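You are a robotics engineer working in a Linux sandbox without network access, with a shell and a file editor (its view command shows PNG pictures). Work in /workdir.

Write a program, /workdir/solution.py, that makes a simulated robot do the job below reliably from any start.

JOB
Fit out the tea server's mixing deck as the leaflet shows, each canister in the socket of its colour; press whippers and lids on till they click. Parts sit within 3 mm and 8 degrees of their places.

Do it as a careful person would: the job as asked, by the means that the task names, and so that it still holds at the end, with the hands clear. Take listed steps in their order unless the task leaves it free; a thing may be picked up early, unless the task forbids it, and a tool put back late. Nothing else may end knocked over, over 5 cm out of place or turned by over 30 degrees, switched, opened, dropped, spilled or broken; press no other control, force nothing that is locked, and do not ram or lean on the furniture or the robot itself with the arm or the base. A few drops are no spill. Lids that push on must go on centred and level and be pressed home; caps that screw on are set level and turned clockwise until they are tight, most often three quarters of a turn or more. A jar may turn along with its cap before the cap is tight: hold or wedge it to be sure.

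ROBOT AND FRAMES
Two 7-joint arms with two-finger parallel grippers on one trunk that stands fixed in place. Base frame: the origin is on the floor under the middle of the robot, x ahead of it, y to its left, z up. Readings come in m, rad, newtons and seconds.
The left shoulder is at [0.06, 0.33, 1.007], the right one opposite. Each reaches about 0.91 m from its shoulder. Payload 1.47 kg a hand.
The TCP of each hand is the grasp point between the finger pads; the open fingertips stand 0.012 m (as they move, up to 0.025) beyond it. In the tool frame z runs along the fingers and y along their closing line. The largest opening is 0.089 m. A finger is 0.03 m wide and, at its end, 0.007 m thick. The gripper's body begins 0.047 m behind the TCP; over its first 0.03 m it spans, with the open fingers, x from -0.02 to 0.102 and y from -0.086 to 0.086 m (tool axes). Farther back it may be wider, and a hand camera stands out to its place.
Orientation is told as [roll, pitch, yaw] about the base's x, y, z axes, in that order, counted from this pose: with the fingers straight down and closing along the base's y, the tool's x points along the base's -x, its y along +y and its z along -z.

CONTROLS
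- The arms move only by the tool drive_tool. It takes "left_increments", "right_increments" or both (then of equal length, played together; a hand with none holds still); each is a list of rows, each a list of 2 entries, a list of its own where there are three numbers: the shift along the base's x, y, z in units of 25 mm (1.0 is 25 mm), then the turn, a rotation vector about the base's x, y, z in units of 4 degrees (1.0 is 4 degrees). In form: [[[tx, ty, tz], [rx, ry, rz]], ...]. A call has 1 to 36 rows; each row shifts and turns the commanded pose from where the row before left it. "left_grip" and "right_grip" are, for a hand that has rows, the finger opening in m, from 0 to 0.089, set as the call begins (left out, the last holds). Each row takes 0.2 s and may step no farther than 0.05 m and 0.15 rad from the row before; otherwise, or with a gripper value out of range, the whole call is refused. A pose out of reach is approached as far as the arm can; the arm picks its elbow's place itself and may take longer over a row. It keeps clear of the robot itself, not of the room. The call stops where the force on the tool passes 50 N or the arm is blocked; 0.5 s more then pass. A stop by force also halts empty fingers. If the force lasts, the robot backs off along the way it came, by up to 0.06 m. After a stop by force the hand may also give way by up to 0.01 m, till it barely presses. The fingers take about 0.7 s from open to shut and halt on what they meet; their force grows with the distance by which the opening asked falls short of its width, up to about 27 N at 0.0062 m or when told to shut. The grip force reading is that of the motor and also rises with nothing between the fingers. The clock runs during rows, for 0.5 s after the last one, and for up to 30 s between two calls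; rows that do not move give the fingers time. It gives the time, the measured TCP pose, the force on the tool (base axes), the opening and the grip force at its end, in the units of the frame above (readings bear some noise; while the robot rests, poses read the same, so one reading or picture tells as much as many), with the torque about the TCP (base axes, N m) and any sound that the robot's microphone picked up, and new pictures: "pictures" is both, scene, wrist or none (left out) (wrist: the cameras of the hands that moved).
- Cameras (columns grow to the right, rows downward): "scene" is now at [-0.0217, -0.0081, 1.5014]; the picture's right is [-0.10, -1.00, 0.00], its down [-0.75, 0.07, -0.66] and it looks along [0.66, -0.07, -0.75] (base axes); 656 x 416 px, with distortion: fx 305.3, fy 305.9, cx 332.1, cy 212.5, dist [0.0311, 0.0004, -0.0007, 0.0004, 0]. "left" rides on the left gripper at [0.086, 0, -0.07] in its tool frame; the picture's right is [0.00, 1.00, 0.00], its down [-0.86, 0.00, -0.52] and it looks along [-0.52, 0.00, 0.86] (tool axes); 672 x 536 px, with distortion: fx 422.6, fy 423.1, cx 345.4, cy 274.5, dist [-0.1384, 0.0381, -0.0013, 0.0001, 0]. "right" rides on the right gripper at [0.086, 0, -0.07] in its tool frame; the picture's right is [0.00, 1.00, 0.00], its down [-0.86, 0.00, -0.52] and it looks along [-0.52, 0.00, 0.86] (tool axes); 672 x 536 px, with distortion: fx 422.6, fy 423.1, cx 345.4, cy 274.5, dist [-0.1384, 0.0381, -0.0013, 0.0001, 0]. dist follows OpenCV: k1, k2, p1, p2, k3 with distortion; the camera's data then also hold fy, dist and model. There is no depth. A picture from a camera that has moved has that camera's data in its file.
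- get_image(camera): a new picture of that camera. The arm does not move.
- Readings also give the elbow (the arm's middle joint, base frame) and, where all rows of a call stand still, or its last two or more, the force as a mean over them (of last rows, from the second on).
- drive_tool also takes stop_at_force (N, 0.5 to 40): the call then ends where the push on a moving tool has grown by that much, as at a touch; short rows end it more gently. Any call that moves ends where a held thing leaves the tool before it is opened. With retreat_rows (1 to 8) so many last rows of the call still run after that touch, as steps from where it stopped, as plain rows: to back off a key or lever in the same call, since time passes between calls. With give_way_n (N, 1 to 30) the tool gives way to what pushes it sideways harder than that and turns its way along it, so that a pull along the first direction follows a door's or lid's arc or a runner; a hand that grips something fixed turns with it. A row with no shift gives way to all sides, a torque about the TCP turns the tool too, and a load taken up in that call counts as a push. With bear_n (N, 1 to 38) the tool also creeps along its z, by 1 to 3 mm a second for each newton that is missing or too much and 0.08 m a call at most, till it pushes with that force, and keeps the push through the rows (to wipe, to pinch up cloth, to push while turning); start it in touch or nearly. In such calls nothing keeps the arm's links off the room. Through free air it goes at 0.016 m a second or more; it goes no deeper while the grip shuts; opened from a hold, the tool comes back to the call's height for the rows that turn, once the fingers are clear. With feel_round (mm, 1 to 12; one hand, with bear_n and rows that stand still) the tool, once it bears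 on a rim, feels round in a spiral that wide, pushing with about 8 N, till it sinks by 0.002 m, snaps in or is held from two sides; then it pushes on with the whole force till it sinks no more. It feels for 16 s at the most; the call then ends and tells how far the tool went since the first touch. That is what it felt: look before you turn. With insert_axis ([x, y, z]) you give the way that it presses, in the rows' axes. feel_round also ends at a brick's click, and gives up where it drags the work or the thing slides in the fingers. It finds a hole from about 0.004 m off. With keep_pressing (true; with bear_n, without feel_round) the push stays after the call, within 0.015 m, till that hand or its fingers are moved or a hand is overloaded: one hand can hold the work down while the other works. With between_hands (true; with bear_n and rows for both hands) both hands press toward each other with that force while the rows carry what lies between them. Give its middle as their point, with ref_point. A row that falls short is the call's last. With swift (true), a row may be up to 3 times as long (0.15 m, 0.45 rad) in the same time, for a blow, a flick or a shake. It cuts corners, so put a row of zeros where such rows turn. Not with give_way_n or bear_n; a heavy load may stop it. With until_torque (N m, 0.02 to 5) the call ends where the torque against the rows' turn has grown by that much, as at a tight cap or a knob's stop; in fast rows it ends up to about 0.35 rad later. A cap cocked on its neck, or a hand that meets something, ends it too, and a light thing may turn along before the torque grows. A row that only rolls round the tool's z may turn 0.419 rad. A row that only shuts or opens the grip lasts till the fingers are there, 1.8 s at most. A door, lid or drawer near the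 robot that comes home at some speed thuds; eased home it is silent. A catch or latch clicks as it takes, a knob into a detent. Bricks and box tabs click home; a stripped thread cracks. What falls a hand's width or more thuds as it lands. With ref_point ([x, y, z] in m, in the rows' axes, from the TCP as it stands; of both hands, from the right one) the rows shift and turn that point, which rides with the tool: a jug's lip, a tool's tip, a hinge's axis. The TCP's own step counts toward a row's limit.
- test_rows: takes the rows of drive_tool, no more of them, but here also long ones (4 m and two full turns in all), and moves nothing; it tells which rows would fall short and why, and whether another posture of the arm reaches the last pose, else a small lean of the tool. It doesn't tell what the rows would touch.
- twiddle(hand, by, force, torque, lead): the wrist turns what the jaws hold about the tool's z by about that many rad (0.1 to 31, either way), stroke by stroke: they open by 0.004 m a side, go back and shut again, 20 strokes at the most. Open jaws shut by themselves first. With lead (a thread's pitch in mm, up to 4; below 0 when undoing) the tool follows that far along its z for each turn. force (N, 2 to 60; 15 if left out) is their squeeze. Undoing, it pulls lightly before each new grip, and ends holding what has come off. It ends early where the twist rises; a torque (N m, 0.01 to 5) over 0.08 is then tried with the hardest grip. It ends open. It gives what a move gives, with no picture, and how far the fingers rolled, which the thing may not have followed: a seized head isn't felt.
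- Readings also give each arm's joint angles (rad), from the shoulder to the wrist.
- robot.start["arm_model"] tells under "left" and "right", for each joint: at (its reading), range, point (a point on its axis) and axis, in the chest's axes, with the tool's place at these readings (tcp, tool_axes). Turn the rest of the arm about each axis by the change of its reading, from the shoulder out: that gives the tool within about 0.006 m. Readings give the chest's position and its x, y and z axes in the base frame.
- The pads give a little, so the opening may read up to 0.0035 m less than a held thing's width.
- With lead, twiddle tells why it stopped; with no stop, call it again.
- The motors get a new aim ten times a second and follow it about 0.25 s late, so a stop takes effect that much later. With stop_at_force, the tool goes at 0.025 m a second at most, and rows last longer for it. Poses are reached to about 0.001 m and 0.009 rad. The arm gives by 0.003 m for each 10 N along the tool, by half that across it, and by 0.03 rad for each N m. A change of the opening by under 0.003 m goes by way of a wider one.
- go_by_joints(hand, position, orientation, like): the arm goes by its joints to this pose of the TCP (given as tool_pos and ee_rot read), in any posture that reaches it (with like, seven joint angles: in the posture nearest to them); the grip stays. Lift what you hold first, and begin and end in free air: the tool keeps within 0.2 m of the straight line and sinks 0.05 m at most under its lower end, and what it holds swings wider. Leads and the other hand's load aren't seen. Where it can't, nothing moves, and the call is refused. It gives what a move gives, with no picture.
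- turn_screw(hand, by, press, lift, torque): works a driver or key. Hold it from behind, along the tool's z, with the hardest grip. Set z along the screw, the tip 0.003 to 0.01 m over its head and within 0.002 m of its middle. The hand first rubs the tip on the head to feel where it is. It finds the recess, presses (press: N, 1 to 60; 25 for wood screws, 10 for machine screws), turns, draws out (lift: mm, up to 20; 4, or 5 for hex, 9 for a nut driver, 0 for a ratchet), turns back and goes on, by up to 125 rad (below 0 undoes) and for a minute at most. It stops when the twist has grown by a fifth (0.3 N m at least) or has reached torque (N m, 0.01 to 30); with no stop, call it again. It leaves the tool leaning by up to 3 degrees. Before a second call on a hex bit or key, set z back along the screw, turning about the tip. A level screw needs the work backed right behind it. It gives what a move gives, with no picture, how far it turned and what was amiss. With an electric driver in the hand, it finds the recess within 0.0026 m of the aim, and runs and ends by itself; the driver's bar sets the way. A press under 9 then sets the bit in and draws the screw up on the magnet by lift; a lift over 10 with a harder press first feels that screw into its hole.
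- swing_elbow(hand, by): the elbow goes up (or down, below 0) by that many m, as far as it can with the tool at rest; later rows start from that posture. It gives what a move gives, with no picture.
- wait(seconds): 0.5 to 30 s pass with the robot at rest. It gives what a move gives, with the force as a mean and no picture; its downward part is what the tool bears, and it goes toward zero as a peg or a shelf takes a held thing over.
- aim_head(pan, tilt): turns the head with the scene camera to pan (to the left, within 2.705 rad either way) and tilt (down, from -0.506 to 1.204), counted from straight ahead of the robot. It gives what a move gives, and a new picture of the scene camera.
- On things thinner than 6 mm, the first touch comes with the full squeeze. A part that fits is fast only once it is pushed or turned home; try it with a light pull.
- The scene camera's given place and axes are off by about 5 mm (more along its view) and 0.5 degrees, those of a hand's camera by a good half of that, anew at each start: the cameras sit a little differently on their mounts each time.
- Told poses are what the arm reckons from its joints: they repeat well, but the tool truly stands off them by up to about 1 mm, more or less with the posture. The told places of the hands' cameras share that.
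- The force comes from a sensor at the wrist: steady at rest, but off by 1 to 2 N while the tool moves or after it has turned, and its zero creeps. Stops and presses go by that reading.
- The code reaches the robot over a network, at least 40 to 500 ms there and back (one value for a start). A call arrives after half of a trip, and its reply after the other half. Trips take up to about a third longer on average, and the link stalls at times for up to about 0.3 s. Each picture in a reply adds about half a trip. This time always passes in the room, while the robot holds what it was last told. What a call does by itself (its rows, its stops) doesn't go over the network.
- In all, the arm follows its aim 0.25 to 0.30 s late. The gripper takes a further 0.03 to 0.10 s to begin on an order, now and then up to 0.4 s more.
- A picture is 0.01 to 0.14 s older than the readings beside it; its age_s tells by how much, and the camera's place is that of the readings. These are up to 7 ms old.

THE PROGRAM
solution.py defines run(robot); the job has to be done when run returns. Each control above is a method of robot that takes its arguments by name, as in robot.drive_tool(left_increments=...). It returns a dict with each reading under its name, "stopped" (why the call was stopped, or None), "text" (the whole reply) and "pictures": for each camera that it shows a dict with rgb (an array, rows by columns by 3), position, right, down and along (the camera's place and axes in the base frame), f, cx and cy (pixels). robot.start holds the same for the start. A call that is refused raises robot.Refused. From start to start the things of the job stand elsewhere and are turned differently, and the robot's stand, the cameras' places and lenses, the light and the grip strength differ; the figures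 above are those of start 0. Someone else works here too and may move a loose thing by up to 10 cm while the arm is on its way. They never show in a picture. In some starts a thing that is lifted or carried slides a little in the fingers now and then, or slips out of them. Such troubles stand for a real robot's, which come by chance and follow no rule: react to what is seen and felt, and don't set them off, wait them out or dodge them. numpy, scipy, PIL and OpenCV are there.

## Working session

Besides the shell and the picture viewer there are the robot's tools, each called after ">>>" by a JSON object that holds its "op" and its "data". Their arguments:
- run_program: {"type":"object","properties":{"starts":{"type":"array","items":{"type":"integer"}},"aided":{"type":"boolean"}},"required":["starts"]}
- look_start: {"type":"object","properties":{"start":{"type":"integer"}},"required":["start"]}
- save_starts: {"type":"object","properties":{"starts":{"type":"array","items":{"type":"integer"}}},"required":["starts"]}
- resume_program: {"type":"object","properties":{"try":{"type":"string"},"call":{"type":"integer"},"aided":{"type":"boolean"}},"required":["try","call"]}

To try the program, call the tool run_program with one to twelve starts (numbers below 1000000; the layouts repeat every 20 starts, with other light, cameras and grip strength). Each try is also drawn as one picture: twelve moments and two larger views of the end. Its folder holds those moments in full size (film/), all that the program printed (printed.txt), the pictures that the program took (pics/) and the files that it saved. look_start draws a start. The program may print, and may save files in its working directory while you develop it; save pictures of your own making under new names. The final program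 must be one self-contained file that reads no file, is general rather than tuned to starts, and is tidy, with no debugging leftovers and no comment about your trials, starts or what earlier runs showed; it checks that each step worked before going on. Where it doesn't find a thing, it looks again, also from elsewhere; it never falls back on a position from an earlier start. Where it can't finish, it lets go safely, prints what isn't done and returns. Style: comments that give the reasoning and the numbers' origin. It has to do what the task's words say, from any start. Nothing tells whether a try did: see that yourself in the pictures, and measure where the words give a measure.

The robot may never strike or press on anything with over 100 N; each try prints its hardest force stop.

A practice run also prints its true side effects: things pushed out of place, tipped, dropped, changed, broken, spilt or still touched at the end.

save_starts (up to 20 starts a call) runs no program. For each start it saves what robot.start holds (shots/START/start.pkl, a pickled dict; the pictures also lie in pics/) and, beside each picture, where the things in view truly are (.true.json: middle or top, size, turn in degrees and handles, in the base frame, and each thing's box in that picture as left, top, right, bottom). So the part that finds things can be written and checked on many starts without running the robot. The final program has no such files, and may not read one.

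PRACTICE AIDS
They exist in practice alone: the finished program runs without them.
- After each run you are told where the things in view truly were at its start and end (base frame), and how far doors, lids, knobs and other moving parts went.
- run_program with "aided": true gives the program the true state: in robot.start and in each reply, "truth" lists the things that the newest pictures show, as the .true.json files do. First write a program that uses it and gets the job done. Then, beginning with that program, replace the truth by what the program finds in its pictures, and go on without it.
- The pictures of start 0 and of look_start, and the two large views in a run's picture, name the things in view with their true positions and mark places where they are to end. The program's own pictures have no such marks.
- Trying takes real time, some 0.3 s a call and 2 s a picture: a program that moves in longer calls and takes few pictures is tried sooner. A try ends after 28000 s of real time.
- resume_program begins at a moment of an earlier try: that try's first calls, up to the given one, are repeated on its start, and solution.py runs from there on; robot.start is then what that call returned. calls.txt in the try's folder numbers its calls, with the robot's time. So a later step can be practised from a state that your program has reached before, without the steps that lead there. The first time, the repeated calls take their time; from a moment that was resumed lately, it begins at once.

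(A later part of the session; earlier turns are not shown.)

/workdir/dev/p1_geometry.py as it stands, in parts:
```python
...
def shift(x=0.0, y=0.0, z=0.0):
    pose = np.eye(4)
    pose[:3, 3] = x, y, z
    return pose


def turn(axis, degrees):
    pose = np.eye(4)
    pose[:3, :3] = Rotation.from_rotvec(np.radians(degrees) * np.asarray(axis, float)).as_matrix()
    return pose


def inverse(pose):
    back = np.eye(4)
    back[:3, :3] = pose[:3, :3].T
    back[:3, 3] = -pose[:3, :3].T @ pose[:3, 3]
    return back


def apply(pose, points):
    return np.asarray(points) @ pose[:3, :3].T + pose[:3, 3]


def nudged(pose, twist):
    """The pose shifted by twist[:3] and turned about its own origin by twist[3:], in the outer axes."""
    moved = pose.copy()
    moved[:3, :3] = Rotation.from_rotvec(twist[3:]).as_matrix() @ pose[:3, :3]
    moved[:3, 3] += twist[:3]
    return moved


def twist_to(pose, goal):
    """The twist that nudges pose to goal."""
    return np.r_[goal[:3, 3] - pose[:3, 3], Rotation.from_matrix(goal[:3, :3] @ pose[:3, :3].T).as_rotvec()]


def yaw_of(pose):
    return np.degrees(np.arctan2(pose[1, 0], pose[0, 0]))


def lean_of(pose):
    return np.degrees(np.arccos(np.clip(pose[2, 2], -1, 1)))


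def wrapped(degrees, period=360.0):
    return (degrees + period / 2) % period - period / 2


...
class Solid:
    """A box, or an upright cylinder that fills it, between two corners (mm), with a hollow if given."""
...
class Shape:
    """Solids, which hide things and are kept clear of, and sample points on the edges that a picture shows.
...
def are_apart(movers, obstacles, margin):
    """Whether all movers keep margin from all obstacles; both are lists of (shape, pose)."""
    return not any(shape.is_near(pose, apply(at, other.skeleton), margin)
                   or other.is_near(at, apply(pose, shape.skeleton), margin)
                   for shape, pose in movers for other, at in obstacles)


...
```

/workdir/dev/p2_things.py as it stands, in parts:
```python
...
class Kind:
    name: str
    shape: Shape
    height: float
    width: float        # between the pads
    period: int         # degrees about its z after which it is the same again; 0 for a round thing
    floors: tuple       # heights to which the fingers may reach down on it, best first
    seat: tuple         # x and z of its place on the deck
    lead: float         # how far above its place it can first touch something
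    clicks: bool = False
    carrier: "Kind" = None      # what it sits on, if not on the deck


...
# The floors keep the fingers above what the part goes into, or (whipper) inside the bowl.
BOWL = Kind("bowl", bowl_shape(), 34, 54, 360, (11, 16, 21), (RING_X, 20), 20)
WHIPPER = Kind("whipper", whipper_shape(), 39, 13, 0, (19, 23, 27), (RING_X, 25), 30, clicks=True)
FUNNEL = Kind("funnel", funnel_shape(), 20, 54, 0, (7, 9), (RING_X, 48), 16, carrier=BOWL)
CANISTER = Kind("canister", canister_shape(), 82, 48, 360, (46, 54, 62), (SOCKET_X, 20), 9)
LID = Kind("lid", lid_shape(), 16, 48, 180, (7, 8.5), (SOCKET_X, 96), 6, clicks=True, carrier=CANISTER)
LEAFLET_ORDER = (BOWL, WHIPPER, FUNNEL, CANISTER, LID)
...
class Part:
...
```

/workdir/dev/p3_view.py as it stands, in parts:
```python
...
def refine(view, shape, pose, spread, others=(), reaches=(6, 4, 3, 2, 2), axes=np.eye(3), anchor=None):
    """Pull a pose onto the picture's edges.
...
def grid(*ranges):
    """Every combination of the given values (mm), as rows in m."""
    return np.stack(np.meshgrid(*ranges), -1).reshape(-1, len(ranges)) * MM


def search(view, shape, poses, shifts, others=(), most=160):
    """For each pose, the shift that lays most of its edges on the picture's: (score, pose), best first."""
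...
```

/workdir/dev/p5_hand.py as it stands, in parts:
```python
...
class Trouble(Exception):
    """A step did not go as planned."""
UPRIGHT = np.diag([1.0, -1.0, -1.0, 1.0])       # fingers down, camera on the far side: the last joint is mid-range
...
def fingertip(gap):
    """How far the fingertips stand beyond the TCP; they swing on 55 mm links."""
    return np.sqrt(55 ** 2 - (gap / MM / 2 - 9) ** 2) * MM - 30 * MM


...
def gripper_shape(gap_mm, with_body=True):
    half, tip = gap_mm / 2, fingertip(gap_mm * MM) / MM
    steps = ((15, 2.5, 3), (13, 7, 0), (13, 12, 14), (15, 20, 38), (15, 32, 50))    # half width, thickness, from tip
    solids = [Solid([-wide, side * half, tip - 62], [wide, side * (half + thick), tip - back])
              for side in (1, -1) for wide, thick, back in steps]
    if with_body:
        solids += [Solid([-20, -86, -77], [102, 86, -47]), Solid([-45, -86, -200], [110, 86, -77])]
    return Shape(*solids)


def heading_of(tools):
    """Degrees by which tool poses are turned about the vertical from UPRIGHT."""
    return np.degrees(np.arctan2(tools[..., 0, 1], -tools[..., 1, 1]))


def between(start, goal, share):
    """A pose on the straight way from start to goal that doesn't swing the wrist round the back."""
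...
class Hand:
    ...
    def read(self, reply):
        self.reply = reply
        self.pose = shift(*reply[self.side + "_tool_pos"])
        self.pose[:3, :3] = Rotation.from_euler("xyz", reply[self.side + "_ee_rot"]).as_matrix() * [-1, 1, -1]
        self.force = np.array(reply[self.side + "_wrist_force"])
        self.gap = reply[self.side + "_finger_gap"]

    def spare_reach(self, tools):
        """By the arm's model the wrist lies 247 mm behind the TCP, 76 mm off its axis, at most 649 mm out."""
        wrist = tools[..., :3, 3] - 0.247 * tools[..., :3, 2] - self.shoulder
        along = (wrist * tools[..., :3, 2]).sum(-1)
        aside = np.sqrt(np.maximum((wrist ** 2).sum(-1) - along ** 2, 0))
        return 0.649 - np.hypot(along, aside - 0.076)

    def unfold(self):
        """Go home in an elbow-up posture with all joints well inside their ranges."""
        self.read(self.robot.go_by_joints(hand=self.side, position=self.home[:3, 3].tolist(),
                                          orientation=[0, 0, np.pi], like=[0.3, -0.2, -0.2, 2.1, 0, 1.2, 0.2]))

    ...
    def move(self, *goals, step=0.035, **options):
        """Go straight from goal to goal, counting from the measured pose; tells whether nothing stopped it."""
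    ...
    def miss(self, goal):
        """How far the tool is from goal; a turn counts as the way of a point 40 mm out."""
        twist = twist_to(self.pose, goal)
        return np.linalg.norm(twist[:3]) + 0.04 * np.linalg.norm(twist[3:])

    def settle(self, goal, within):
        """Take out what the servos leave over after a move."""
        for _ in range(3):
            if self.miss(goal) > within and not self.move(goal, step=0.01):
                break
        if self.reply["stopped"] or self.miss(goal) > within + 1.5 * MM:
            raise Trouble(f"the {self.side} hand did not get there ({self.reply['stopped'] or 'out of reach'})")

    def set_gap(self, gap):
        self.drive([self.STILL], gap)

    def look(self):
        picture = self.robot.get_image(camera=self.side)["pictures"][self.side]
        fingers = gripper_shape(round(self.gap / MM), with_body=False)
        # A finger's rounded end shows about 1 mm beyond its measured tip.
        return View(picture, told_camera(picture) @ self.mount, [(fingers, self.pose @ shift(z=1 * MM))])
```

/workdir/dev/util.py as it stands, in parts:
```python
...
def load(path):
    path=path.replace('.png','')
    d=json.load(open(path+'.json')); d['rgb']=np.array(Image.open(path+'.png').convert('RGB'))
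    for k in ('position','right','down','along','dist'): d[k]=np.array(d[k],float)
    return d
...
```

```bash
cd /workdir/dev; cat > p6_plan.py <<'E'


# ---------------------------------------------------------------- planning

# In the deck's axes: the board under it, and the leaflet that stands behind the board.
SURROUNDS = Shape(Solid([-500, -700, -40], [180, 700, 0]), Solid([180, -260, 0], [330, 300, 250]))
BOARD = (-0.185, 0.165, -0.36, 0.36)
PICK_ROOMS, PLACE_ROOM = (11 * MM, 7 * MM, 4 * MM), 3 * MM      # how far each finger stands off the part


class Bench:
    """What is known to be where."""

    def __init__(self, deck):
        self.deck, self.parts = deck, []

    def things(self, without=None):
        return [(DECK, self.deck)] + [(part.kind.shape, part.pose) for part in self.parts if part is not without]

    def obstacles(self, without=None):
        return self.things(without) + [(SURROUNDS, self.deck)]

    def fitted(self, kind, lane):
        return next((part for part in self.parts if part.kind is kind and part.lane == lane), None)

    def seat(self, kind, lane):
        if kind.carrier:
            return self.fitted(kind.carrier, lane).pose @ shift(z=(kind.seat[1] - kind.carrier.seat[1]) * MM)
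        return self.deck @ shift(kind.seat[0] * MM, LANES[lane] * MM, kind.seat[1] * MM)

    def has_room(self, tool, gap, margin, without=None):
        """Whether the open hand can come straight down to this pose."""
        shape, obstacles = gripper_shape(round(gap / MM)), self.obstacles(without)
        return all(are_apart([(shape, shift(z=up) @ tool)], obstacles, margin) for up in (0, 15 * MM, 35 * MM))


def equivalents(kind, pose):
    """The poses in which the part looks the same."""
    return [pose @ turn(Z, angle) for angle in range(0, 360, kind.period or 15)]


def nearest_equivalent(kind, pose, present):
    angle = yaw_of(inverse(pose) @ present)
    return pose @ turn(Z, angle - wrapped(angle, kind.period) if kind.period else angle)


@lru_cache(maxsize=None)
def grips_of(kind):
    """Ways to hold a standing part: the tool's poses in the part's axes, and a cost for each."""
    tools, costs = [], []
    pad = grid(np.arange(-12, 13, 2), [0], -np.arange(1, 40, 2))
    for rank, floor in enumerate(kind.floors):
        for tilt in range(0, 46, 5):
            lean = turn(Y, -tilt) @ UPRIGHT
            height = (floor + 13 * np.sin(np.radians(tilt))) * MM       # a finger's end is 26 mm wide
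            touching = apply(shift(z=height) @ lean, pad)
            middle = touching[touching[:, 2] < kind.height * MM, 0].mean()
            for yaw in range(0, 360, 180 if kind in (CANISTER, LID) else 15):
                tools.append(turn(Z, yaw) @ shift(-middle, 0, height) @ lean @ shift(z=-fingertip(kind.width * MM)))
                costs.append(0.5 * rank)
    return np.array(tools), np.array(costs)


def strain(hand, tools):
    """How awkward tool poses are for the arm; infinite where it can't take them and rise from there."""
    spare = hand.spare_reach(shift(z=0.04) @ tools)
    heading = np.abs(heading_of(tools))
    tilt = np.degrees(np.arccos(np.clip(-tools[..., 2, 2], -1, 1)))
    cost = (heading / 50) ** 2 + ((tilt - 12) / 18) ** 2 + (np.maximum(0.025 - spare, 0) / 0.012) ** 2
    return np.where((spare > 0.006) & (heading < 125) & (tilt < 56), cost, np.inf)


@dataclass
class Leg:
    """One pick and put."""
    hand: Hand
    grip: np.ndarray
    gap: float
    goal: np.ndarray
    cost: float


def plan_leg(bench, hands, part, goal):
    """The cheapest way to take the part from where it is and put it at goal, or None."""
    kind = part.kind
    grips, grip_costs = grips_of(kind)
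    goals = np.array(equivalents(kind, goal))
    costs = np.array([grip_costs + strain(hand, part.pose @ grips) + strain(hand, goals[:, None] @ grips)
                      for hand in hands])
    gaps, blocked = {}, set()
    for index in np.argsort(costs, axis=None)[:np.isfinite(costs).sum()]:
        h, e, g = np.unravel_index(index, costs.shape)
        if g not in gaps:
            gaps[g] = next((gap for gap in kind.width * MM + 2 * np.array(PICK_ROOMS)
                            if bench.has_room(part.pose @ grips[g], gap, 2.5 * MM)), None)
        tool = goals[e] @ grips[g]
        key = tuple(tool.round(3).flat)
        if gaps[g] is None or key in blocked:
            continue
        if bench.has_room(tool, kind.width * MM + 2 * PLACE_ROOM, 1.2 * MM, without=part):
            return Leg(hands[h], grips[g], gaps[g], goals[e], costs[h, e, g])
        blocked.add(key)
    return None
E
cat > p7_job.py <<'E'


# ---------------------------------------------------------------- the job

FLAT = 1e-4     # spread of a freedom that a thing lying on the board doesn't have


def calibrate(hand, sightings):
    """Camera mount and deck pose that best explain the deck's poses as seen from several sides."""
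    first = sightings[0][0] @ sightings[0][1]
    level = shift(*first[:3, 3]) @ turn(Z, yaw_of(first))

    def errors(values):
        mount, deck = nudged(np.eye(4), values[:6]), nudged(level, values[6:])
        misses = [twist_to(deck, camera @ mount @ seen) * [1, 1, 1, 0.3, 0.3, 0.5] for camera, seen in sightings]
        # A sighting is good to 0.3 mm; the mount is told to 3 mm and 6 mrad; the bench is level to 2 mrad.
        return np.r_[np.concatenate(misses) / (0.3 * MM), values[:3] / (3 * MM), values[3:6] / 0.006, values[9:11] / 0.002]

    values = least_squares(errors, np.zeros(12), x_scale=1e-3, loss="soft_l1").x
    note("calib", hand.side, values * 1e3, "rms", np.std(errors(values)[:-8]) * 0.3)  #DBG
    hand.mount = nudged(np.eye(4), values[:6])
    return nudged(level, values[6:] * [1, 1, 1, 0, 0, 1])


class Job:
    def __init__(self, robot):
        self.robot = robot
        self.hands = [Hand(robot, "right"), Hand(robot, "left")]
        self.bench = None

    # ------------------------------------------------------------ moving

    def movers(self, hand, tool, load):
        return [(gripper_shape(round(hand.gap / MM)), tool)] + ([(load[0].kind.shape, tool @ load[1])] if load else [])

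    def above(self, hand, tool, margin, load=None):
        """The lowest pose straight over tool at which hand and load are clear of everything."""
        obstacles = self.bench.obstacles(load and load[0])
        for up in np.arange(0, 0.25, 2 * MM):
            if are_apart(self.movers(hand, shift(z=up) @ tool, load), obstacles, margin):
                return shift(z=up) @ tool
        raise Trouble("there is no room above")

    def travel(self, hand, goal, load=None, **options):
        """Rise as far as needed, go over and come down to goal. load is (part, its pose in the tool's axes)."""
        for other in self.hands:
            if other is not hand and other.miss(other.home) > 0.02:
                self.travel(other, other.home)
        obstacles = self.bench.obstacles(load and load[0])
        shares = np.linspace(0, 1, int(hand.miss(goal) / 0.012) + 2)
        for height in min(hand.pose[2, 3], goal[2, 3]) + np.arange(0, 0.3, 4 * MM):
            start, end = (shift(z=max(height - pose[2, 3], 0)) @ pose for pose in (hand.pose, goal))
            if all(are_apart(self.movers(hand, between(start, end, share), load), obstacles, 7 * MM) for share in shares):
                break
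        else:
            raise Trouble("there is no free way")
        stops = [pose for pose, low in ((start, hand.pose), (end, goal)) if pose[2, 3] > low[2, 3] + MM]
        if not hand.move(*stops, goal, step=0.025 if load else 0.04, **options) or hand.miss(goal) > 6 * MM:
            raise Trouble(f"the {hand.side} hand did not get there ({hand.reply['stopped'] or 'out of reach'})")

    # ------------------------------------------------------------ looking

    def calibrate_camera(self, hand):
        """Look at the deck from several sides; that shows how the camera sits on its mount."""
        mirror = 1 if hand.side == "right" else -1
        sightings = []
        for yaw, tilt, x, z in ((0, 30, -10, 170), (-45, 20, -15, 150), (0, 0, -45, 135), (60, 15, -35, 135), (20, 38, 0, 120)):
            place = apply(self.bench.deck, [x * MM, -0.02 * mirror, z * MM])
            self.travel(hand, shift(*place) @ turn(Z, mirror * yaw) @ turn(Y, -tilt) @ UPRIGHT, gap=MAX_GAP)
            view, steps = hand.look(), np.arange(-12, 12.1, 1.5)
            guess = search(view.coarse, DECK, [self.bench.deck], grid(steps, steps, steps))[0][1]
            pose, share, _ = refine(view, DECK, guess, [0.01] * 3 + [0.03] * 3)
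            note("deck", share, pose)  #DBG
            if share > 0.6:
                sightings.append((view.pose, inverse(view.pose) @ pose))
        self.bench.deck = calibrate(hand, sightings)

    def resight(self, view, part, reach=6):
        """Correct the pose of a standing part from a picture; tells whether it is still there."""
        shape, others = part.kind.shape, self.bench.things(part)
        steps = np.arange(-reach, reach + 0.1, 0.75)
        poses = [part.pose @ turn(Z, angle) for angle in ((0, -3, 3) if part.kind.period else (0,))]
        found = search(view.coarse, shape, poses, grid(steps, steps, [0]), others)
        if not found:
            return False
        pose, share, count = refine(view, shape, found[0][1], [3 * MM, 3 * MM, FLAT, FLAT, FLAT, 0.05], others)
        note("resight", part.kind.name, share, count, twist_to(part.pose, pose) * 1e3)  #DBG
        if share > 0.6:
            part.pose = pose
        return share > 0.6

    def sight_in_hand(self, view, hand, part, in_hand):
        """The part's pose in the tool's axes. The pads leave it free to slide and to pitch, little else."""
        shape, pose, axes = part.kind.shape, hand.pose @ in_hand, hand.pose[:3, :3]
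        spread = [3 * MM, 1 * MM, 3 * MM, 0.01, 0.06, 0.02]
        best = refine(view, shape, pose, spread, axes=axes)
        if best[1] < 0.75:
            steps = np.arange(-15, 15.1, 0.8)
            pad = hand.pose @ shift(z=fingertip(hand.gap) - 8 * MM)
            poses = [pad @ turn(Y, angle) @ inverse(pad) @ pose for angle in range(-40, 41, 4)]
            for _, guess in search(view.coarse, shape, poses, grid(steps, [0], steps) @ axes.T)[:4]:
                best = max(best, refine(view, shape, guess, spread, axes=axes), key=lambda fit: fit[1])
        note("in hand", part.kind.name, best[1], best[2], twist_to(in_hand, inverse(hand.pose) @ best[0]) * 1e3)  #DBG
        if best[1] < 0.55:
            raise Trouble(f"the {part.kind.name} is not to be seen in the hand")
        part.pose = best[0]
        return inverse(hand.pose) @ part.pose

    def sight_seat(self, view, part, lane):
        """The part's place, by what it goes onto as this picture shows it."""
        kind, seat = part.kind, self.bench.seat(part.kind, lane)
        carrier = kind.carrier and self.bench.fitted(kind.carrier, lane)
        shape, pose = (carrier.kind.shape, carrier.pose) if carrier else (DECK, self.bench.deck)
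        others = [thing for thing in self.bench.things() if thing[1] is not pose]
        seen, share, count = refine(view, shape, pose, [1.5 * MM, 1.5 * MM, 0.5 * MM, FLAT, FLAT, 0.01], others)
        note("seat", share, count, twist_to(pose, seen) * 1e3)  #DBG
        return seen @ inverse(pose) @ seat if share > 0.5 else seat

    # ------------------------------------------------------------ handling

    def pick(self, part, leg):
        hand, kind = leg.hand, part.kind
        self.travel(hand, shift(z=(kind.height - min(kind.floors) + 22) * MM) @ part.pose @ leg.grip, gap=leg.gap)
        if not self.resight(hand.look(), part):
            raise Trouble(f"the {kind.name} is no longer there")
        tool = part.pose @ leg.grip
        hand.move(shift(z=(kind.height - min(kind.floors) + 6) * MM) @ tool, step=0.02)
        hand.move(tool, step=0.005, stop_at_force=5)
        note("at grip", twist_to(hand.pose, tool) * 1e3)  #DBG
        hand.settle(tool, 0.6 * MM)
        if not self.resight(hand.look(), part, reach=1.5):
            raise Trouble(f"the {kind.name} is no longer there")
        in_hand = inverse(hand.pose) @ part.pose
        hand.set_gap((kind.width - 8) * MM)
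        note("grip", hand.gap * 1e3, hand.reply[hand.side + "_grip_force"], hand.force)  #DBG
        if abs(hand.gap - kind.width * MM) > 3.5 * MM:
            raise Trouble(f"the {kind.name} is not in the hand")
        return in_hand

    def insert(self, hand, part, lane, in_hand, goal):
        kind = part.kind
        self.travel(hand, self.above(hand, goal @ inverse(in_hand), 8 * MM, (part, in_hand)), (part, in_hand))
        for _ in range(3):
            view = hand.look()
            in_hand = self.sight_in_hand(view, hand, part, in_hand)
            goal = nearest_equivalent(kind, self.sight_seat(view, part, lane), part.pose)
            tool = goal @ inverse(in_hand)
            hover = self.above(hand, tool, 7 * MM, (part, in_hand))
            if hand.miss(hover) < 5 * MM:
                break
            self.travel(hand, hover, (part, in_hand))
        ready = shift(z=(kind.lead + 2.5) * MM) @ tool
        hand.move(ready, step=0.01)
        note("ready", twist_to(hand.pose, ready) * 1e3)  #DBG
        hand.settle(ready, 0.4 * MM)
        note("settled", twist_to(hand.pose, ready) * 1e3, hand.force)  #DBG
        hand.move(shift(z=-2 * MM) @ tool, step=0.002, stop_at_force=4)
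        note("touch", twist_to(tool, hand.pose) * 1e3, hand.force, extra(hand.reply))  #DBG
        if kind.clicks:
            for force in (8, 14, 22, 30):
                hand.move(shift(z=-12 * MM) @ tool, step=0.001, stop_at_force=force)
                note("press", force, twist_to(tool, hand.pose) * 1e3, hand.force, extra(hand.reply))  #DBG
                if "click" in hand.reply["text"]:
                    break
        hand.set_gap(kind.width * MM + 2 * PLACE_ROOM)
        part.pose, part.lane = goal, lane
        hand.move(shift(z=(kind.height - min(kind.floors) + 25) * MM) @ hand.pose, step=0.02)
        self.resight(hand.look(), part, reach=1.5)

    def run(self):
        for hand in self.hands:
            hand.unfold()
        aided_start(self)  #DBG
        for hand in self.hands[::-1]:
            self.calibrate_camera(hand)
        for kind in LEAFLET_ORDER:
            for lane in ((2, 1, 0) if kind in (CANISTER, LID) else (0, 1, 2)):
                for attempt in range(3):
                    loose = [part for part in self.bench.parts if part.kind is kind and part.lane is None
                             and part.colour in (None, ("green", "brown", "red")[lane])]
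                    part = min(loose, key=lambda part: np.linalg.norm(part.pose[:3, 3] - self.bench.deck[:3, 3]))
                    leg = plan_leg(self.bench, self.hands, part, self.bench.seat(kind, lane))
                    note("==", kind.name, lane, leg.hand.side, leg.cost, leg.gap * 1e3, part.pose @ leg.grip, leg.goal @ leg.grip)  #DBG
                    try:
                        self.insert(leg.hand, part, lane, self.pick(part, leg), leg.goal)
                        break
                    except Trouble as trouble:
                        print("Trouble:", trouble)
                        leg.hand.set_gap(leg.gap)
                        leg.hand.move(shift(z=0.06) @ leg.hand.pose)
                        aided_update(self, part)  #DBG
        for hand in self.hands:
            self.travel(hand, hand.home)


def run(robot):
    robot = Recorder(robot)  #DBG
    Job(robot).run()
E
cat > p9_debug.py <<'E'


import pickle, time, atexit
LOG = open("log.txt", "w")
CALLS = [0, 0.0]
def note(*a):
    out = []
    for v in a:
        if isinstance(v, np.ndarray) and v.shape == (4, 4):
            if v[2, 2] < -0.3 and abs(v[2, 1]) < .3: out.append(f"<{v[0,3]*1e3:.1f} {v[1,3]*1e3:.1f} {v[2,3]*1e3:.1f} h{heading_of(v):.0f} t{180-lean_of(v):.0f}>")
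            else: out.append(f"<{v[0,3]*1e3:.1f} {v[1,3]*1e3:.1f} {v[2,3]*1e3:.1f} y{yaw_of(v):.1f} l{lean_of(v):.1f}>")
        elif isinstance(v, np.ndarray): out.append("[" + " ".join(f"{x:.1f}" for x in v.flat) + "]")
        elif isinstance(v, (float, np.floating)): out.append(f"{v:.2f}")
        else: out.append(str(v))
    print(f"{CALLS[0]:3d} {CALLS[1]:5.0f}", *out, file=LOG, flush=True)
def extra(r):
    return [l[:150] for l in r["text"].split("\n") if not l.startswith(("left_", "right_", "chest", "head", "time"))]
class Recorder:
    def __init__(s, robot):
        s.robot, s.start, s.Refused = robot, robot.start, robot.Refused
        s.file = open("replies.pkl", "wb"); s.keep("start", {}, robot.start)
    def keep(s, name, kw, r):
        r = dict(r); r["pictures"] = {k: {a: b for a, b in p.items() if a != "rgb"} for k, p in r.get("pictures", {}).items()}
        pickle.dump((name, kw, r), s.file); s.file.flush()
    def __getattr__(s, name):
        def call(**kw):
            r = getattr(s.robot, name)(**kw); CALLS[0] += 1; CALLS[1] = r.get("time_s", CALLS[1]); s.keep(name, kw, r)
            return r
        return call
KINDS = {"mixing bowl": BOWL, "blue funnel": FUNNEL, "yellow whipper": WHIPPER, "canister lid": LID}
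def true_part(t):
    k = KINDS.get(t["name"], CANISTER)
    return Part(k, shift(*t["centre"][:2], .75) @ turn(Z, t["yaw"] + 90) @ shift({BOWL: .009, CANISTER: .0255}.get(k, 0)), t["name"].split()[0] if k is CANISTER else None)
def aided_start(job):
    T = job.robot.get_image(camera="scene")["truth"]
    d = [t for t in T if "deck" in t["name"]][0]
    job.bench = Bench(shift(*d["centre"][:2], .75) @ turn(Z, d["yaw"] + 90))
    job.bench.parts = [true_part(t) for t in T if "deck" not in t["name"] and "board" not in t["name"]]
def aided_update(job, part):
    T = [t for t in job.robot.get_image(camera="scene")["truth"] if "deck" not in t["name"] and "board" not in t["name"]]
    for t in T:
        p = true_part(t)
        if p.kind is part.kind and all(np.linalg.norm((p.pose - q.pose)[:2, 3]) > .01 for q in job.bench.parts if q.kind is p.kind and q is not part):
            note("true", t); part.pose = p.pose
E
cat > build.py <<'E'
import sys,glob,re
final='final' in sys.argv
s=''.join(open(f).read() for f in sorted(glob.glob('/workdir/dev/p[0-8]_*.py')))
if final: s=''.join(l for l in s.splitlines(True) if '#DBG' not in l)
else: s+=open('/workdir/dev/p9_debug.py').read()
open('/workdir/solution.py','w').write(s); compile(s,'solution.py','exec'); print(len(s.splitlines()),'lines')
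E
python3 build.py; cat > t8.py <<'E'
import sys,json,time; sys.path.insert(0,'/workdir')
from solution import *
import solution
solution.LOG=sys.stdout
class R: pass
for s in (0,5,8):
    r=R(); r.start=pickle.load(open(f'../shots/{s}/start.pkl','rb')); hands=[Hand(r,'right'),Hand(r,'left')]
    T=json.load(open(f'../shots/0/pics/000_scene.true.json'))['things']
    d=[t for t in json.load(open(f'../shots/{s}/pics/000_scene.true.json'))['things'] if 'deck' in t['name']][0]
    off=shift(d['centre'][0]-.695,d['centre'][1]+.03)
    B=Bench(off@shift(.695,-.03,.75)); B.parts=[true_part(t) for t in T if "deck" not in t["name"] and "board" not in t["name"]]
    for p in B.parts: p.pose=off@p.pose
    print(d['centre'])
    for kind in LEAFLET_ORDER:
        for lane in ((2, 1, 0) if kind in (CANISTER, LID) else (0, 1, 2)):
            loose = [part for part in B.parts if part.kind is kind and part.lane is None and part.colour in (None, ("green", "brown", "red")[lane])]
            part = min(loose, key=lambda part: np.linalg.norm(part.pose[:3, 3] - B.deck[:3, 3])); t=time.time()
            leg = plan_leg(B, hands, part, B.seat(kind, lane))
            if leg: note(kind.name, lane, leg.hand.side, leg.cost, leg.gap * 1e3, part.pose @ leg.grip, leg.goal @ leg.grip,time.time()-t)
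            else: print(kind.name,lane,None)
            part.pose,part.lane=B.seat(kind,lane),lane
E
python3 t8.py
```

```text
958 lines
[0.695, -0.03, 0.77]
  0     0 bowl 0 right 0.02 76.00 <581.5 -202.0 784.9 h0 t10> <656.5 48.0 804.9 h0 t10> 0.07
  0     0 bowl 1 right 0.02 76.00 <581.5 -284.0 784.9 h0 t10> <656.5 -30.0 804.9 h0 t10> 0.02
  0     0 bowl 2 right 0.02 76.00 <581.5 -366.0 784.9 h0 t10> <656.5 -108.0 804.9 h0 t10> 0.01
  0     0 whipper 0 right 0.02 35.00 <735.8 -202.0 795.8 h0 t10> <655.8 48.0 820.8 h0 t10> 0.06
  0     0 whipper 1 right 0.02 35.00 <735.8 -284.0 795.8 h0 t10> <655.8 -30.0 820.8 h0 t10> 0.02
  0     0 whipper 2 right 0.02 35.00 <735.8 -366.0 795.8 h0 t10> <655.8 -108.0 820.8 h0 t10> 0.03
  0     0 funnel 0 right 0.02 76.00 <665.1 -202.0 780.9 h0 t10> <656.1 48.0 828.9 h0 t10> 0.03
  0     0 funnel 1 right 0.02 76.00 <665.1 -284.0 780.9 h0 t10> <656.1 -30.0 828.9 h0 t10> 0.02
  0     0 funnel 2 right 0.02 76.00 <665.1 -366.0 780.9 h0 t10> <656.1 -108.0 828.9 h0 t10> 0.02
  0     0 canister 2 right 0.06 70.00 <618.4 138.0 821.5 h0 t15> <735.9 -108.0 841.5 h0 t15> 0.03
  0     0 canister 1 left 0.41 70.00 <618.0 302.0 822.0 h0 t20> <735.5 -30.0 842.0 h0 t20> 0.01
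  0     0 canister 0 left 0.06 70.00 <618.4 220.0 821.5 h0 t15> <735.9 48.0 841.5 h0 t15> 0.01
lid 2 None
  0     0 lid 1 left 0.67 70.00 <727.3 220.0 783.0 h0 t20> <734.3 -30.0 879.0 h0 t20> 0.01
  0     0 lid 0 left 0.06 70.00 <727.5 302.0 782.5 h0 t15> <734.5 48.0 878.5 h0 t15> 0.01
[0.69, -0.063, 0.77]
  0     0 bowl 0 right 0.02 76.00 <576.5 -235.0 784.9 h0 t10> <651.5 15.0 804.9 h0 t10> 0.02
  0     0 bowl 1 right 0.02 76.00 <576.5 -317.0 784.9 h0 t10> <651.5 -63.0 804.9 h0 t10> 0.01
  0     0 bowl 2 right 0.02 76.00 <576.5 -399.0 784.9 h0 t10> <651.5 -141.0 804.9 h0 t10> 0.01
  0     0 whipper 0 right 0.02 35.00 <730.8 -235.0 795.8 h0 t10> <650.8 15.0 820.8 h0 t10> 0.02
  0     0 whipper 1 right 0.02 35.00 <730.8 -317.0 795.8 h0 t10> <650.8 -63.0 820.8 h0 t10> 0.03
  0     0 whipper 2 right 0.02 35.00 <730.8 -399.0 795.8 h0 t10> <650.8 -141.0 820.8 h0 t10> 0.03
  0     0 funnel 0 right 0.02 76.00 <660.1 -235.0 780.9 h0 t10> <651.1 15.0 828.9 h0 t10> 0.02
  0     0 funnel 1 right 0.02 76.00 <660.1 -317.0 780.9 h0 t10> <651.1 -63.0 828.9 h0 t10> 0.02
  0     0 funnel 2 right 0.02 76.00 <660.1 -399.0 780.9 h0 t10> <651.1 -141.0 828.9 h0 t10> 0.02
  0     0 canister 2 right 0.02 70.00 <613.8 105.0 820.8 h0 t10> <731.3 -141.0 840.8 h0 t10> 0.01
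  0     0 canister 1 left 1.04 70.00 <612.7 269.0 822.3 h0 t25> <730.2 -63.0 842.3 h0 t25> 0.01
  0     0 canister 0 left 0.06 70.00 <613.4 187.0 821.5 h0 t15> <730.9 15.0 841.5 h0 t15> 0.01
lid 2 None
  0     0 lid 1 left 1.09 70.00 <722.1 187.0 783.3 h0 t25> <729.1 -63.0 879.3 h0 t25> 0.01
  0     0 lid 0 left 0.06 70.00 <722.5 269.0 782.5 h0 t15> <729.5 15.0 878.5 h0 t15> 0.01
[0.698, -0.043, 0.77]
  0     0 bowl 0 right 0.02 76.00 <584.5 -215.0 784.9 h0 t10> <659.5 35.0 804.9 h0 t10> 0.01
  0     0 bowl 1 right 0.02 76.00 <584.5 -297.0 784.9 h0 t10> <659.5 -43.0 804.9 h0 t10> 0.01
  0     0 bowl 2 right 0.02 76.00 <584.5 -379.0 784.9 h0 t10> <659.5 -121.0 804.9 h0 t10> 0.01
  0     0 whipper 0 right 0.02 35.00 <738.8 -215.0 795.8 h0 t10> <658.8 35.0 820.8 h0 t10> 0.02
  0     0 whipper 1 right 0.02 35.00 <738.8 -297.0 795.8 h0 t10> <658.8 -43.0 820.8 h0 t10> 0.02
  0     0 whipper 2 right 0.02 35.00 <738.8 -379.0 795.8 h0 t10> <658.8 -121.0 820.8 h0 t10> 0.02
  0     0 funnel 0 right 0.02 76.00 <668.1 -215.0 780.9 h0 t10> <659.1 35.0 828.9 h0 t10> 0.02
  0     0 funnel 1 right 0.02 76.00 <668.1 -297.0 780.9 h0 t10> <659.1 -43.0 828.9 h0 t10> 0.02
  0     0 funnel 2 right 0.02 76.00 <668.1 -379.0 780.9 h0 t10> <659.1 -121.0 828.9 h0 t10> 0.02
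  0     0 canister 2 right 0.02 70.00 <621.8 125.0 820.8 h0 t10> <739.3 -121.0 840.8 h0 t10> 0.01
  0     0 canister 1 left 1.04 70.00 <620.7 289.0 822.3 h0 t25> <738.2 -43.0 842.3 h0 t25> 0.01
  0     0 canister 0 left 0.06 70.00 <621.4 207.0 821.5 h0 t15> <738.9 35.0 841.5 h0 t15> 0.01
lid 2 None
  0     0 lid 1 left 1.04 70.00 <730.1 207.0 783.3 h0 t25> <737.1 -43.0 879.3 h0 t25> 0.01
  0     0 lid 0 left 0.06 70.00 <730.5 289.0 782.5 h0 t15> <737.5 35.0 878.5 h0 t15> 0.01
```

```bash
cd /workdir/dev; python3 - <<'E'
s=open('p2_things.py').read()
s=s.replace("    width: float        # between the pads\n","    widths: tuple       # between the pads: across y and, for a box, across x\n")
s=s.replace("34, 54, 360","34, (54,), 360").replace("39, 13, 0","39, (13,), 0").replace("20, 54, 0","20, (54,), 0").replace("82, 48, 360","82, (48, 58), 360").replace("16, 48, 180","16, (48, 58), 180")
open('p2_things.py','w').write(s)
s=open('p5_hand.py').read()
s=s.replace("(15, 32, 50))","(15, 41.5, 50))").replace("Solid([-wide, side * half, tip - 62]","Solid([-wide, side * half, tip - 80]")
s=s.replace("[Solid([-20, -86, -77], [102, 86, -47]), Solid([-45, -86, -200], [110, 86, -77])]","[Solid([-20, -60, -77], [102, 60, -47]), Solid([-45, -65, -200], [110, 65, -77])]")
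s=s.replace("    solids = [Solid([-wide, side * half, tip - 80]","    solids = [Solid([-wide, side * half, tip - 66]")
open('p5_hand.py','w').write(s)
s=open('p6_plan.py').read()
i=s.index("    def has_room"); j=s.index("def equivalents")
s=s[:i]+'''    def has_room(self, tool, gap, margin, part, pose):
        """Whether the open hand can come straight down to tool, with the part at pose."""
        shape, obstacles = gripper_shape(round(gap / MM)), self.obstacles(part) + [(part.kind.shape, pose)]
        return all(are_apart([(shape, shift(z=up) @ tool)], obstacles, margin) for up in (0, 15 * MM, 35 * MM))

    def free_spots(self, part):
        """Poses in which the part could stand on the board, well clear of the other things."""
        x0, x1, y0, y1 = BOARD
        for x, y in grid(np.arange(x0 + 45, x1 - 40, 35), np.arange(y0 + 45, y1 - 40, 35)):
            for yaw in range(0, part.kind.period or 1, 45):
                pose = self.deck @ shift(x, y) @ turn(Z, yaw)
                if are_apart([(part.kind.shape, pose)], self.things(part), 20 * MM):
                    yield pose


'''+s[j:]
s=s.replace("BOARD = (-0.185, 0.165, -0.36, 0.36)","BOARD = (-185, 165, -360, 360)")
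i=s.index("@lru_cache(maxsize=None)\ndef grips_of"); j=s.index("def strain")
s=s[:i]+'''@lru_cache(maxsize=None)
def grips_of(kind):
    """Ways to hold a standing part: the tool's poses in the part's axes, the widths held and a cost for each."""
    found = []
    pad = grid(np.arange(-12, 13, 2), [0], -np.arange(1, 40, 2))
    for rank, floor in enumerate(kind.floors):
        for tilt in range(-10, 46, 5):
            lean = turn(Y, -tilt) @ UPRIGHT
            height = (floor + 13 * abs(np.sin(np.radians(tilt)))) * MM      # a finger's end is 26 mm wide
            touching = apply(shift(z=height) @ lean, pad)
            middle = touching[touching[:, 2] < kind.height * MM, 0].mean()
            for count, yaw in enumerate(range(0, 360, 90 if len(kind.widths) == 2 else 15)):
                width = kind.widths[count % len(kind.widths)] * MM
                found.append((turn(Z, yaw) @ shift(-middle, 0, height) @ lean @ shift(z=-fingertip(width)), width,
                              0.5 * rank))
    return [np.array(column) for column in zip(*found)]


'''+s[j:]
i=s.index("@dataclass\nclass Leg")
s=s[:i]+'''@dataclass
class Leg:
    """One pick and put."""
    hand: Hand
    grip: np.ndarray    # the tool's pose in the part's axes
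    width: float
    gap: float          # opening for the approach
    goal: np.ndarray
    cost: float
    is_last: bool = True


def leg_costs(hands, kind, start, goals):
    """Costs by hand, goal and grip, with no regard to obstacles."""
    grips, _, grip_costs = grips_of(kind)
    way = 3 * np.linalg.norm(goals[0, :3, 3] - start[:3, 3])
    return np.array([way + grip_costs + strain(hand, start @ grips) + strain(hand, goals[:, None] @ grips)
                     for hand in hands])


def plan_leg(bench, hands, part, start, goal):
    """The cheapest way to take the part at start and put it at goal, or None."""
    grips, widths, _ = grips_of(part.kind)
    goals = np.array(equivalents(part.kind, goal))
    costs = leg_costs(hands, part.kind, start, goals)
    gaps, blocked = {}, set()
    for index in np.argsort(costs, axis=None)[:np.isfinite(costs).sum()]:
        h, e, g = np.unravel_index(index, costs.shape)
        if g not in gaps:
            gaps[g] = next((gap for gap in widths[g] + 2 * np.array(PICK_ROOMS)
                            if bench.has_room(start @ grips[g], gap, 2.5 * MM, part, start)), None)
        tool = goals[e] @ grips[g]
        key = tuple(tool.round(3).flat)
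        if gaps[g] is None or key in blocked:
            continue
        if bench.has_room(tool, widths[g] + 2 * PLACE_ROOM, 1.2 * MM, part, goals[e]):
            return Leg(hands[h], grips[g], widths[g], gaps[g], goals[e], costs[h, e, g])
        blocked.add(key)
    return None


def plan_route(bench, hands, part, seat):
    """The first leg on the part's way to its seat: straight there, or to a free spot for another grip or hand."""
    best = plan_leg(bench, hands, part, part.pose, seat)
    if best and best.cost < RELAY_COST:
        return best
    seats = np.array(equivalents(part.kind, seat))
    bounds = [(leg_costs(hands, part.kind, part.pose, np.array(equivalents(part.kind, spot))).min(),
               leg_costs(hands, part.kind, spot, seats).min(), spot) for spot in bench.free_spots(part)]
    for there, on, spot in sorted(bounds, key=lambda entry: entry[0] + entry[1])[:60]:
        if RELAY_COST + there + on >= (best.cost if best else np.inf):
            break
        first = plan_leg(bench, hands, part, part.pose, spot)
        second = first and plan_leg(bench, hands, part, spot, seat)
        if second and (not best or RELAY_COST + first.cost + second.cost < best.cost):
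            best = first
            best.cost, best.is_last = RELAY_COST + first.cost + second.cost, False
    return best
'''
s=s.replace("PICK_ROOMS, PLACE","RELAY_COST = 4.0        # setting a part down on the way counts as much as a tool leaning by 48 degrees\nPICK_ROOMS, PLACE")
open('p6_plan.py','w').write(s)
s=open('p7_job.py').read()
s=s.replace("(kind.width - 8) * MM","leg.width - 8 * MM").replace("hand.gap - kind.width * MM","hand.gap - leg.width").replace("hand.set_gap(kind.width * MM + 2 * PLACE_ROOM)","hand.set_gap(hand.gap + 2 * PLACE_ROOM)")
i=s.index("            for lane in ((2, 1, 0)"); j=s.index("                    except Trouble")
s=s[:i]+'''            for lane in ((2, 1, 0) if kind is CANISTER else (0, 1, 2)):
                for attempt in range(4):
                    loose = [part for part in self.bench.parts if part.kind is kind and part.lane is None
                             and part.colour in (None, ("green", "brown", "red")[lane])]
                    seat = self.bench.seat(kind, lane)
                    routes = [(plan_route(self.bench, self.hands, part, seat), part) for part in loose]
                    leg, part = min((route for route in routes if route[0]), key=lambda route: route[0].cost)
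                    note("==", kind.name, lane, leg.hand.side, leg.cost, leg.gap * 1e3, part.pose @ leg.grip, leg.goal @ leg.grip)  #DBG
                    try:
                        in_hand = self.pick(part, leg)
                        if not leg.is_last:
                            self.set_down(leg.hand, part, in_hand, leg.goal)
                            continue
                        self.insert(leg.hand, part, lane, in_hand, leg.goal)
                        break
'''+s[j:]
s=s.replace('''    def run(self):''','''    def set_down(self, hand, part, in_hand, goal):
        kind = part.kind
        self.travel(hand, self.above(hand, goal @ inverse(in_hand), 10 * MM, (part, in_hand)), (part, in_hand))
        in_hand = self.sight_in_hand(hand.look(), hand, part, in_hand)
        hand.move(shift(z=-3 * MM) @ goal @ inverse(in_hand), step=0.003, stop_at_force=3)
        hand.set_gap(hand.gap + 2 * PLACE_ROOM)
        part.pose = goal
        hand.move(shift(z=(kind.height - min(kind.floors) + 25) * MM) @ hand.pose, step=0.02)
        self.resight(hand.look(), part)

    def run(self):''')
s=s.replace('''        aided_start(self)  #DBG
''','''        aided_start(self)  #DBG
        photo_of_hand(self)  #DBG
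''')
open('p7_job.py','w').write(s)
open('p9_debug.py','a').write('''
def photo_of_hand(job):
    R, L = job.hands
    R.move(shift(.5, -.13, .98) @ turn(Z, -90) @ UPRIGHT)
    L.move(shift(.5, .07, 1.06) @ turn(Z, -90) @ turn(Y, -85) @ UPRIGHT)
    out = []
    for gap in (.089, .058, .02):
        R.set_gap(gap); out.append((L.look().picture, R.pose, R.gap))
    R.move(shift(.5, -.16, .98) @ UPRIGHT, gap=.058); out.append((L.look().picture, R.pose, R.gap))
    pickle.dump(out, open("hand.pkl", "wb"))
    print(job.robot.test_rows(right_increments=[[[1, 0, 0], [0, 0, 0]], [[30, 0, 0], [0, 0, 0]]]))
    L.move(L.home); R.move(R.home, gap=.089)
''')
s=open('t8.py').read()
i=s.index("        for lane in")
s=s[:i]+'''        for lane in ((2, 1, 0) if kind is CANISTER else (0, 1, 2)):
          for _ in range(3):
            loose = [part for part in B.parts if part.kind is kind and part.lane is None and part.colour in (None, ("green", "brown", "red")[lane])]
            t=time.time(); routes = [(plan_route(B, hands, part, B.seat(kind,lane)), part) for part in loose]
            leg, part = min((route for route in routes if route[0]), key=lambda route: route[0].cost)
            if kind in (LID,FUNNEL): note(kind.name, lane, leg.hand.side, leg.cost, leg.gap * 1e3, part.pose @ leg.grip, leg.goal @ leg.grip,leg.goal,time.time()-t)
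            part.pose=leg.goal
            if leg.is_last: part.lane=lane; break
'''
open('t8.py','w').write(s)
E
python3 build.py; python3 t8.py
```

```text
1024 lines
[0.695, -0.03, 0.77]
  0     0 funnel 0 right 0.79 76.00 <665.1 -202.0 780.9 h0 t10> <656.1 48.0 828.9 h0 t10> <658.0 48.0 798.0 y0.0 l0.0> 0.08
  0     0 funnel 1 right 0.80 76.00 <665.1 -284.0 780.9 h0 t10> <656.1 -30.0 828.9 h0 t10> <658.0 -30.0 798.0 y0.0 l0.0> 0.04
  0     0 funnel 2 right 0.81 76.00 <668.9 -366.0 780.9 h0 t10> <659.9 -108.0 828.9 h0 t10> <658.0 -108.0 798.0 y0.0 l0.0> 0.02
  0     0 lid 0 left 0.65 70.00 <727.5 220.0 782.5 h0 t15> <734.5 48.0 878.5 h0 t15> <737.0 48.0 846.0 y0.0 l0.0> 5.41
  0     0 lid 1 left 1.71 70.00 <727.3 302.0 783.0 h0 t20> <734.3 -30.0 879.0 h0 t20> <737.0 -30.0 846.0 y0.0 l0.0> 6.08
  0     0 lid 2 left 10.34 80.00 <730.0 139.9 780.2 h90 t10> <556.3 111.3 780.2 h45 t10> <555.0 110.0 750.0 y-45.0 l0.0> 5.39
  0     0 lid 2 right 1.73 70.00 <553.5 111.5 781.8 h-45 t10> <734.8 -108.0 877.8 h0 t10> <737.0 -108.0 846.0 y0.0 l0.0> 0.01
[0.69, -0.063, 0.77]
  0     0 funnel 0 right 0.79 76.00 <660.1 -235.0 780.9 h0 t10> <651.1 15.0 828.9 h0 t10> <653.0 15.0 798.0 y0.0 l0.0> 0.06
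  0     0 funnel 1 right 0.80 76.00 <660.1 -317.0 780.9 h0 t10> <651.1 -63.0 828.9 h0 t10> <653.0 -63.0 798.0 y0.0 l0.0> 0.04
  0     0 funnel 2 right 0.81 76.00 <660.1 -399.0 780.9 h0 t10> <651.1 -141.0 828.9 h0 t10> <653.0 -141.0 798.0 y0.0 l0.0> 0.02
  0     0 lid 0 left 0.65 70.00 <722.5 187.0 782.5 h0 t15> <729.5 15.0 878.5 h0 t15> <732.0 15.0 846.0 y0.0 l0.0> 5.41
  0     0 lid 1 left 2.12 70.00 <722.1 269.0 783.3 h0 t25> <729.1 -63.0 879.3 h0 t25> <732.0 -63.0 846.0 y0.0 l0.0> 5.74
  0     0 lid 2 left 10.25 80.00 <725.0 106.9 780.2 h90 t10> <586.3 113.3 780.2 h45 t10> <585.0 112.0 750.0 y-45.0 l0.0> 5.52
  0     0 lid 2 right 1.76 70.00 <583.5 113.5 781.8 h-45 t10> <729.8 -141.0 877.8 h0 t10> <732.0 -141.0 846.0 y0.0 l0.0> 0.01
[0.698, -0.043, 0.77]
  0     0 funnel 0 right 0.79 76.00 <668.1 -215.0 780.9 h0 t10> <659.1 35.0 828.9 h0 t10> <661.0 35.0 798.0 y0.0 l0.0> 0.06
  0     0 funnel 1 right 0.80 76.00 <668.1 -297.0 780.9 h0 t10> <659.1 -43.0 828.9 h0 t10> <661.0 -43.0 798.0 y0.0 l0.0> 0.04
  0     0 funnel 2 right 0.81 76.00 <668.1 -379.0 780.9 h0 t10> <659.1 -121.0 828.9 h0 t10> <661.0 -121.0 798.0 y0.0 l0.0> 0.02
  0     0 lid 0 left 0.65 70.00 <730.5 207.0 782.5 h0 t15> <737.5 35.0 878.5 h0 t15> <740.0 35.0 846.0 y0.0 l0.0> 5.47
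  0     0 lid 1 left 2.08 70.00 <730.1 289.0 783.3 h0 t25> <737.1 -43.0 879.3 h0 t25> <740.0 -43.0 846.0 y0.0 l0.0> 5.90
  0     0 lid 2 left 10.34 80.00 <733.0 126.9 780.2 h90 t10> <559.3 98.3 780.2 h45 t10> <558.0 97.0 750.0 y-45.0 l0.0> 5.45
  0     0 lid 2 right 1.73 70.00 <556.5 98.5 781.8 h-45 t10> <737.8 -121.0 877.8 h0 t10> <740.0 -121.0 846.0 y0.0 l0.0> 0.01
```

>>> {"op": "run_program", "data": {"starts": [1], "aided": true}}

```text
start 1: the program ran to its end; ended at 568 s after 379 calls; force stops 0; side effects: none; picture: runs/008_start1/film.png
truly, at the start (base frame, m): mixing deck middle [0.691, -0.016, 0.77], turned -91.0 degrees; mixing bowl middle [0.566, -0.186, 0.767], turned -91.0 degrees; blue funnel middle [0.659, -0.188, 0.76], turned -91.0 degrees; green canister middle [0.594, 0.236, 0.791], turned -91.0 degrees; mixing bowl middle [0.565, -0.268, 0.767], turned -91.0 degrees; blue funnel middle [0.658, -0.27, 0.76], turned -91.0 degrees; brown canister middle [0.596, 0.318, 0.791], turned -91.0 degrees; mixing bowl middle [0.564, -0.35, 0.767], turned -91.0 degrees; blue funnel middle [0.657, -0.352, 0.76], turned -91.0 degrees; red canister middle [0.593, 0.154, 0.791], turned -91.0 degrees; yellow whipper middle [0.73, -0.189, 0.769], turned -91.0 degrees; canister lid middle [0.728, 0.151, 0.758], turned -91.0 degrees; yellow whipper middle [0.729, -0.271, 0.769], turned -91.0 degrees; canister lid middle [0.73, 0.233, 0.758], turned -91.0 degrees; yellow whipper middle [0.728, -0.353, 0.769], turned -91.0 degrees; canister lid middle [0.731, 0.315, 0.758], turned -91.0 degrees
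truly, at the end (base frame, m): mixing deck middle [0.692, -0.016, 0.77], turned -91.0 degrees; mixing bowl middle [0.648, 0.063, 0.787], turned -90.0 degrees; blue funnel middle [0.657, 0.062, 0.808], turned -89.0 degrees; green canister middle [0.711, 0.061, 0.811], turned -91.0 degrees; mixing bowl middle [0.647, -0.015, 0.787], turned -91.0 degrees; blue funnel middle [0.656, -0.014, 0.808], turned -91.0 degrees; brown canister middle [0.709, -0.017, 0.811], turned -91.0 degrees; mixing bowl middle [0.644, -0.093, 0.787], turned -92.0 degrees; blue funnel middle [0.653, -0.093, 0.808], turned -94.0 degrees; red canister middle [0.708, -0.094, 0.811], turned -91.0 degrees; canister lid middle [0.554, 0.127, 0.758], turned -136.0 degrees; canister lid middle [0.735, -0.017, 0.854], turned -91.0 degrees; canister lid middle [0.736, 0.061, 0.854], turned -90.0 degrees
es the last pose from here)', 'truth': [{'name': 'mixing deck', 'centre': [0.691, -0.016, 0.77], 'size': [0.24, 0.17, 0.04], 'yaw': -91.0, 'tilt': 0, 'foot_top_z': [0.75, 0.79]}, {'name': 'mixing bowl', 'centre': [0.566, -0.186, 0.767], 'size': [0.054, 0.072, 0.034], 'yaw': -91.0, 'tilt': 0, 'foot_top_z': [0.75, 0.784]}, {'name': 'blue funnel', 'centre': [0.659, -0.188, 0.76], 'size': [0.054, 0.054, 0.02], 'yaw': -91.0, 'tilt': 0, 'foot_top_z': [0.75, 0.77]}, {'name': 'green canister', 'centre': [0.594, 0.236, 0.791], 'size': [0.048, 0.109, 0.082], 'yaw': -91.0, 'tilt': 0, 'foot_top_z': [0.75, 0.832]}, {'name': 'mixing bowl', 'centre': [0.565, -0.268, 0.767], 'size': [0.054, 0.072, 0.034], 'yaw': -91.0, 'tilt': 0, 'foot_top_z': [0.75, 0.784]}, {'name': 'blue funnel', 'centre': [0.658, -0.27, 0.76], 'size': [0.054, 0.054, 0.02], 'yaw': -91.0, 'tilt': 0, 'foot_top_z': [0.75, 0.77]}, {'name': 'brown canister',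 'centre': [0.596, 0.318, 0.791], 'size': [0.048, 0.109, 0.082], 'yaw': -91.0, 'tilt': 0, 'foot_top_z': [0.75, 0.832]}, {'name': 'mixing bowl', 'centre': [0.564, -0.35, 0.767], 'size': [0.054, 0.072, 0.034], 'yaw': -91.0, 'tilt': 0, 'foot_top_z': [0.75, 0.784]}, {'name': 'blue funnel', 'centre': [0.657, -0.352, 0.76], 'size': [0.054, 0.054, 0.02], 'yaw': -91.0, 'tilt': 0, 'foot_top_z': [0.75, 0.77]}, {'name': 'red canister', 'centre': [0.593, 0.154, 0.791], 'size': [0.048, 0.109, 0.082], 'yaw': -91.0, 'tilt': 0, 'foot_top_z': [0.75, 0.832]}, {'name': 'yellow whipper', 'centre': [0.73, -0.189, 0.769], 'size': [0.032, 0.032, 0.039], 'yaw': -91.0, 'tilt': 0, 'foot_top_z': [0.75, 0.789]}, {'name': 'canister lid', 'centre': [0.728, 0.151, 0.758], 'size': [0.048, 0.058, 0.016], 'yaw': -91.0, 'tilt': 0, 'foot_top_z': [0.75, 0.766]}, {'name': 'yellow whipper', 'centre': [0.729, -0.271, 0.769], 'size': [0.032, 0.032, 0.039], 'yaw': -91.0, 'tilt': 0, 'foot_top_z': [0.75, 0.789]}, {'name': 'canister lid', 'centre': [0.73, 0.233, 0.758], 'size': [0.048, 0.058, 0.016], 'yaw': -91.0, 'tilt': 0, 'foot_top_z': [0.75, 0.766]}, {'name': 'yellow whipper', 'centre': [0.728, -0.353, 0.769], 'size': [0.032, 0.032, 0.039], 'yaw': -91.0, 'tilt': 0, 'foot_top_z': [0.75, 0.789]}, {'name': 'canister lid', 'centre': [0.731, 0.315, 0.758], 'size': [0.048, 0.058, 0.016], 'yaw': -91.0, 'tilt': 0, 'foot_top_z': [0.75, 0.766]}], 'pictures': {}}
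Trouble: the lid is no longer there
Trouble: the lid is no longer there
Trouble: the lid is no longer there
Trouble: the lid is no longer there
```

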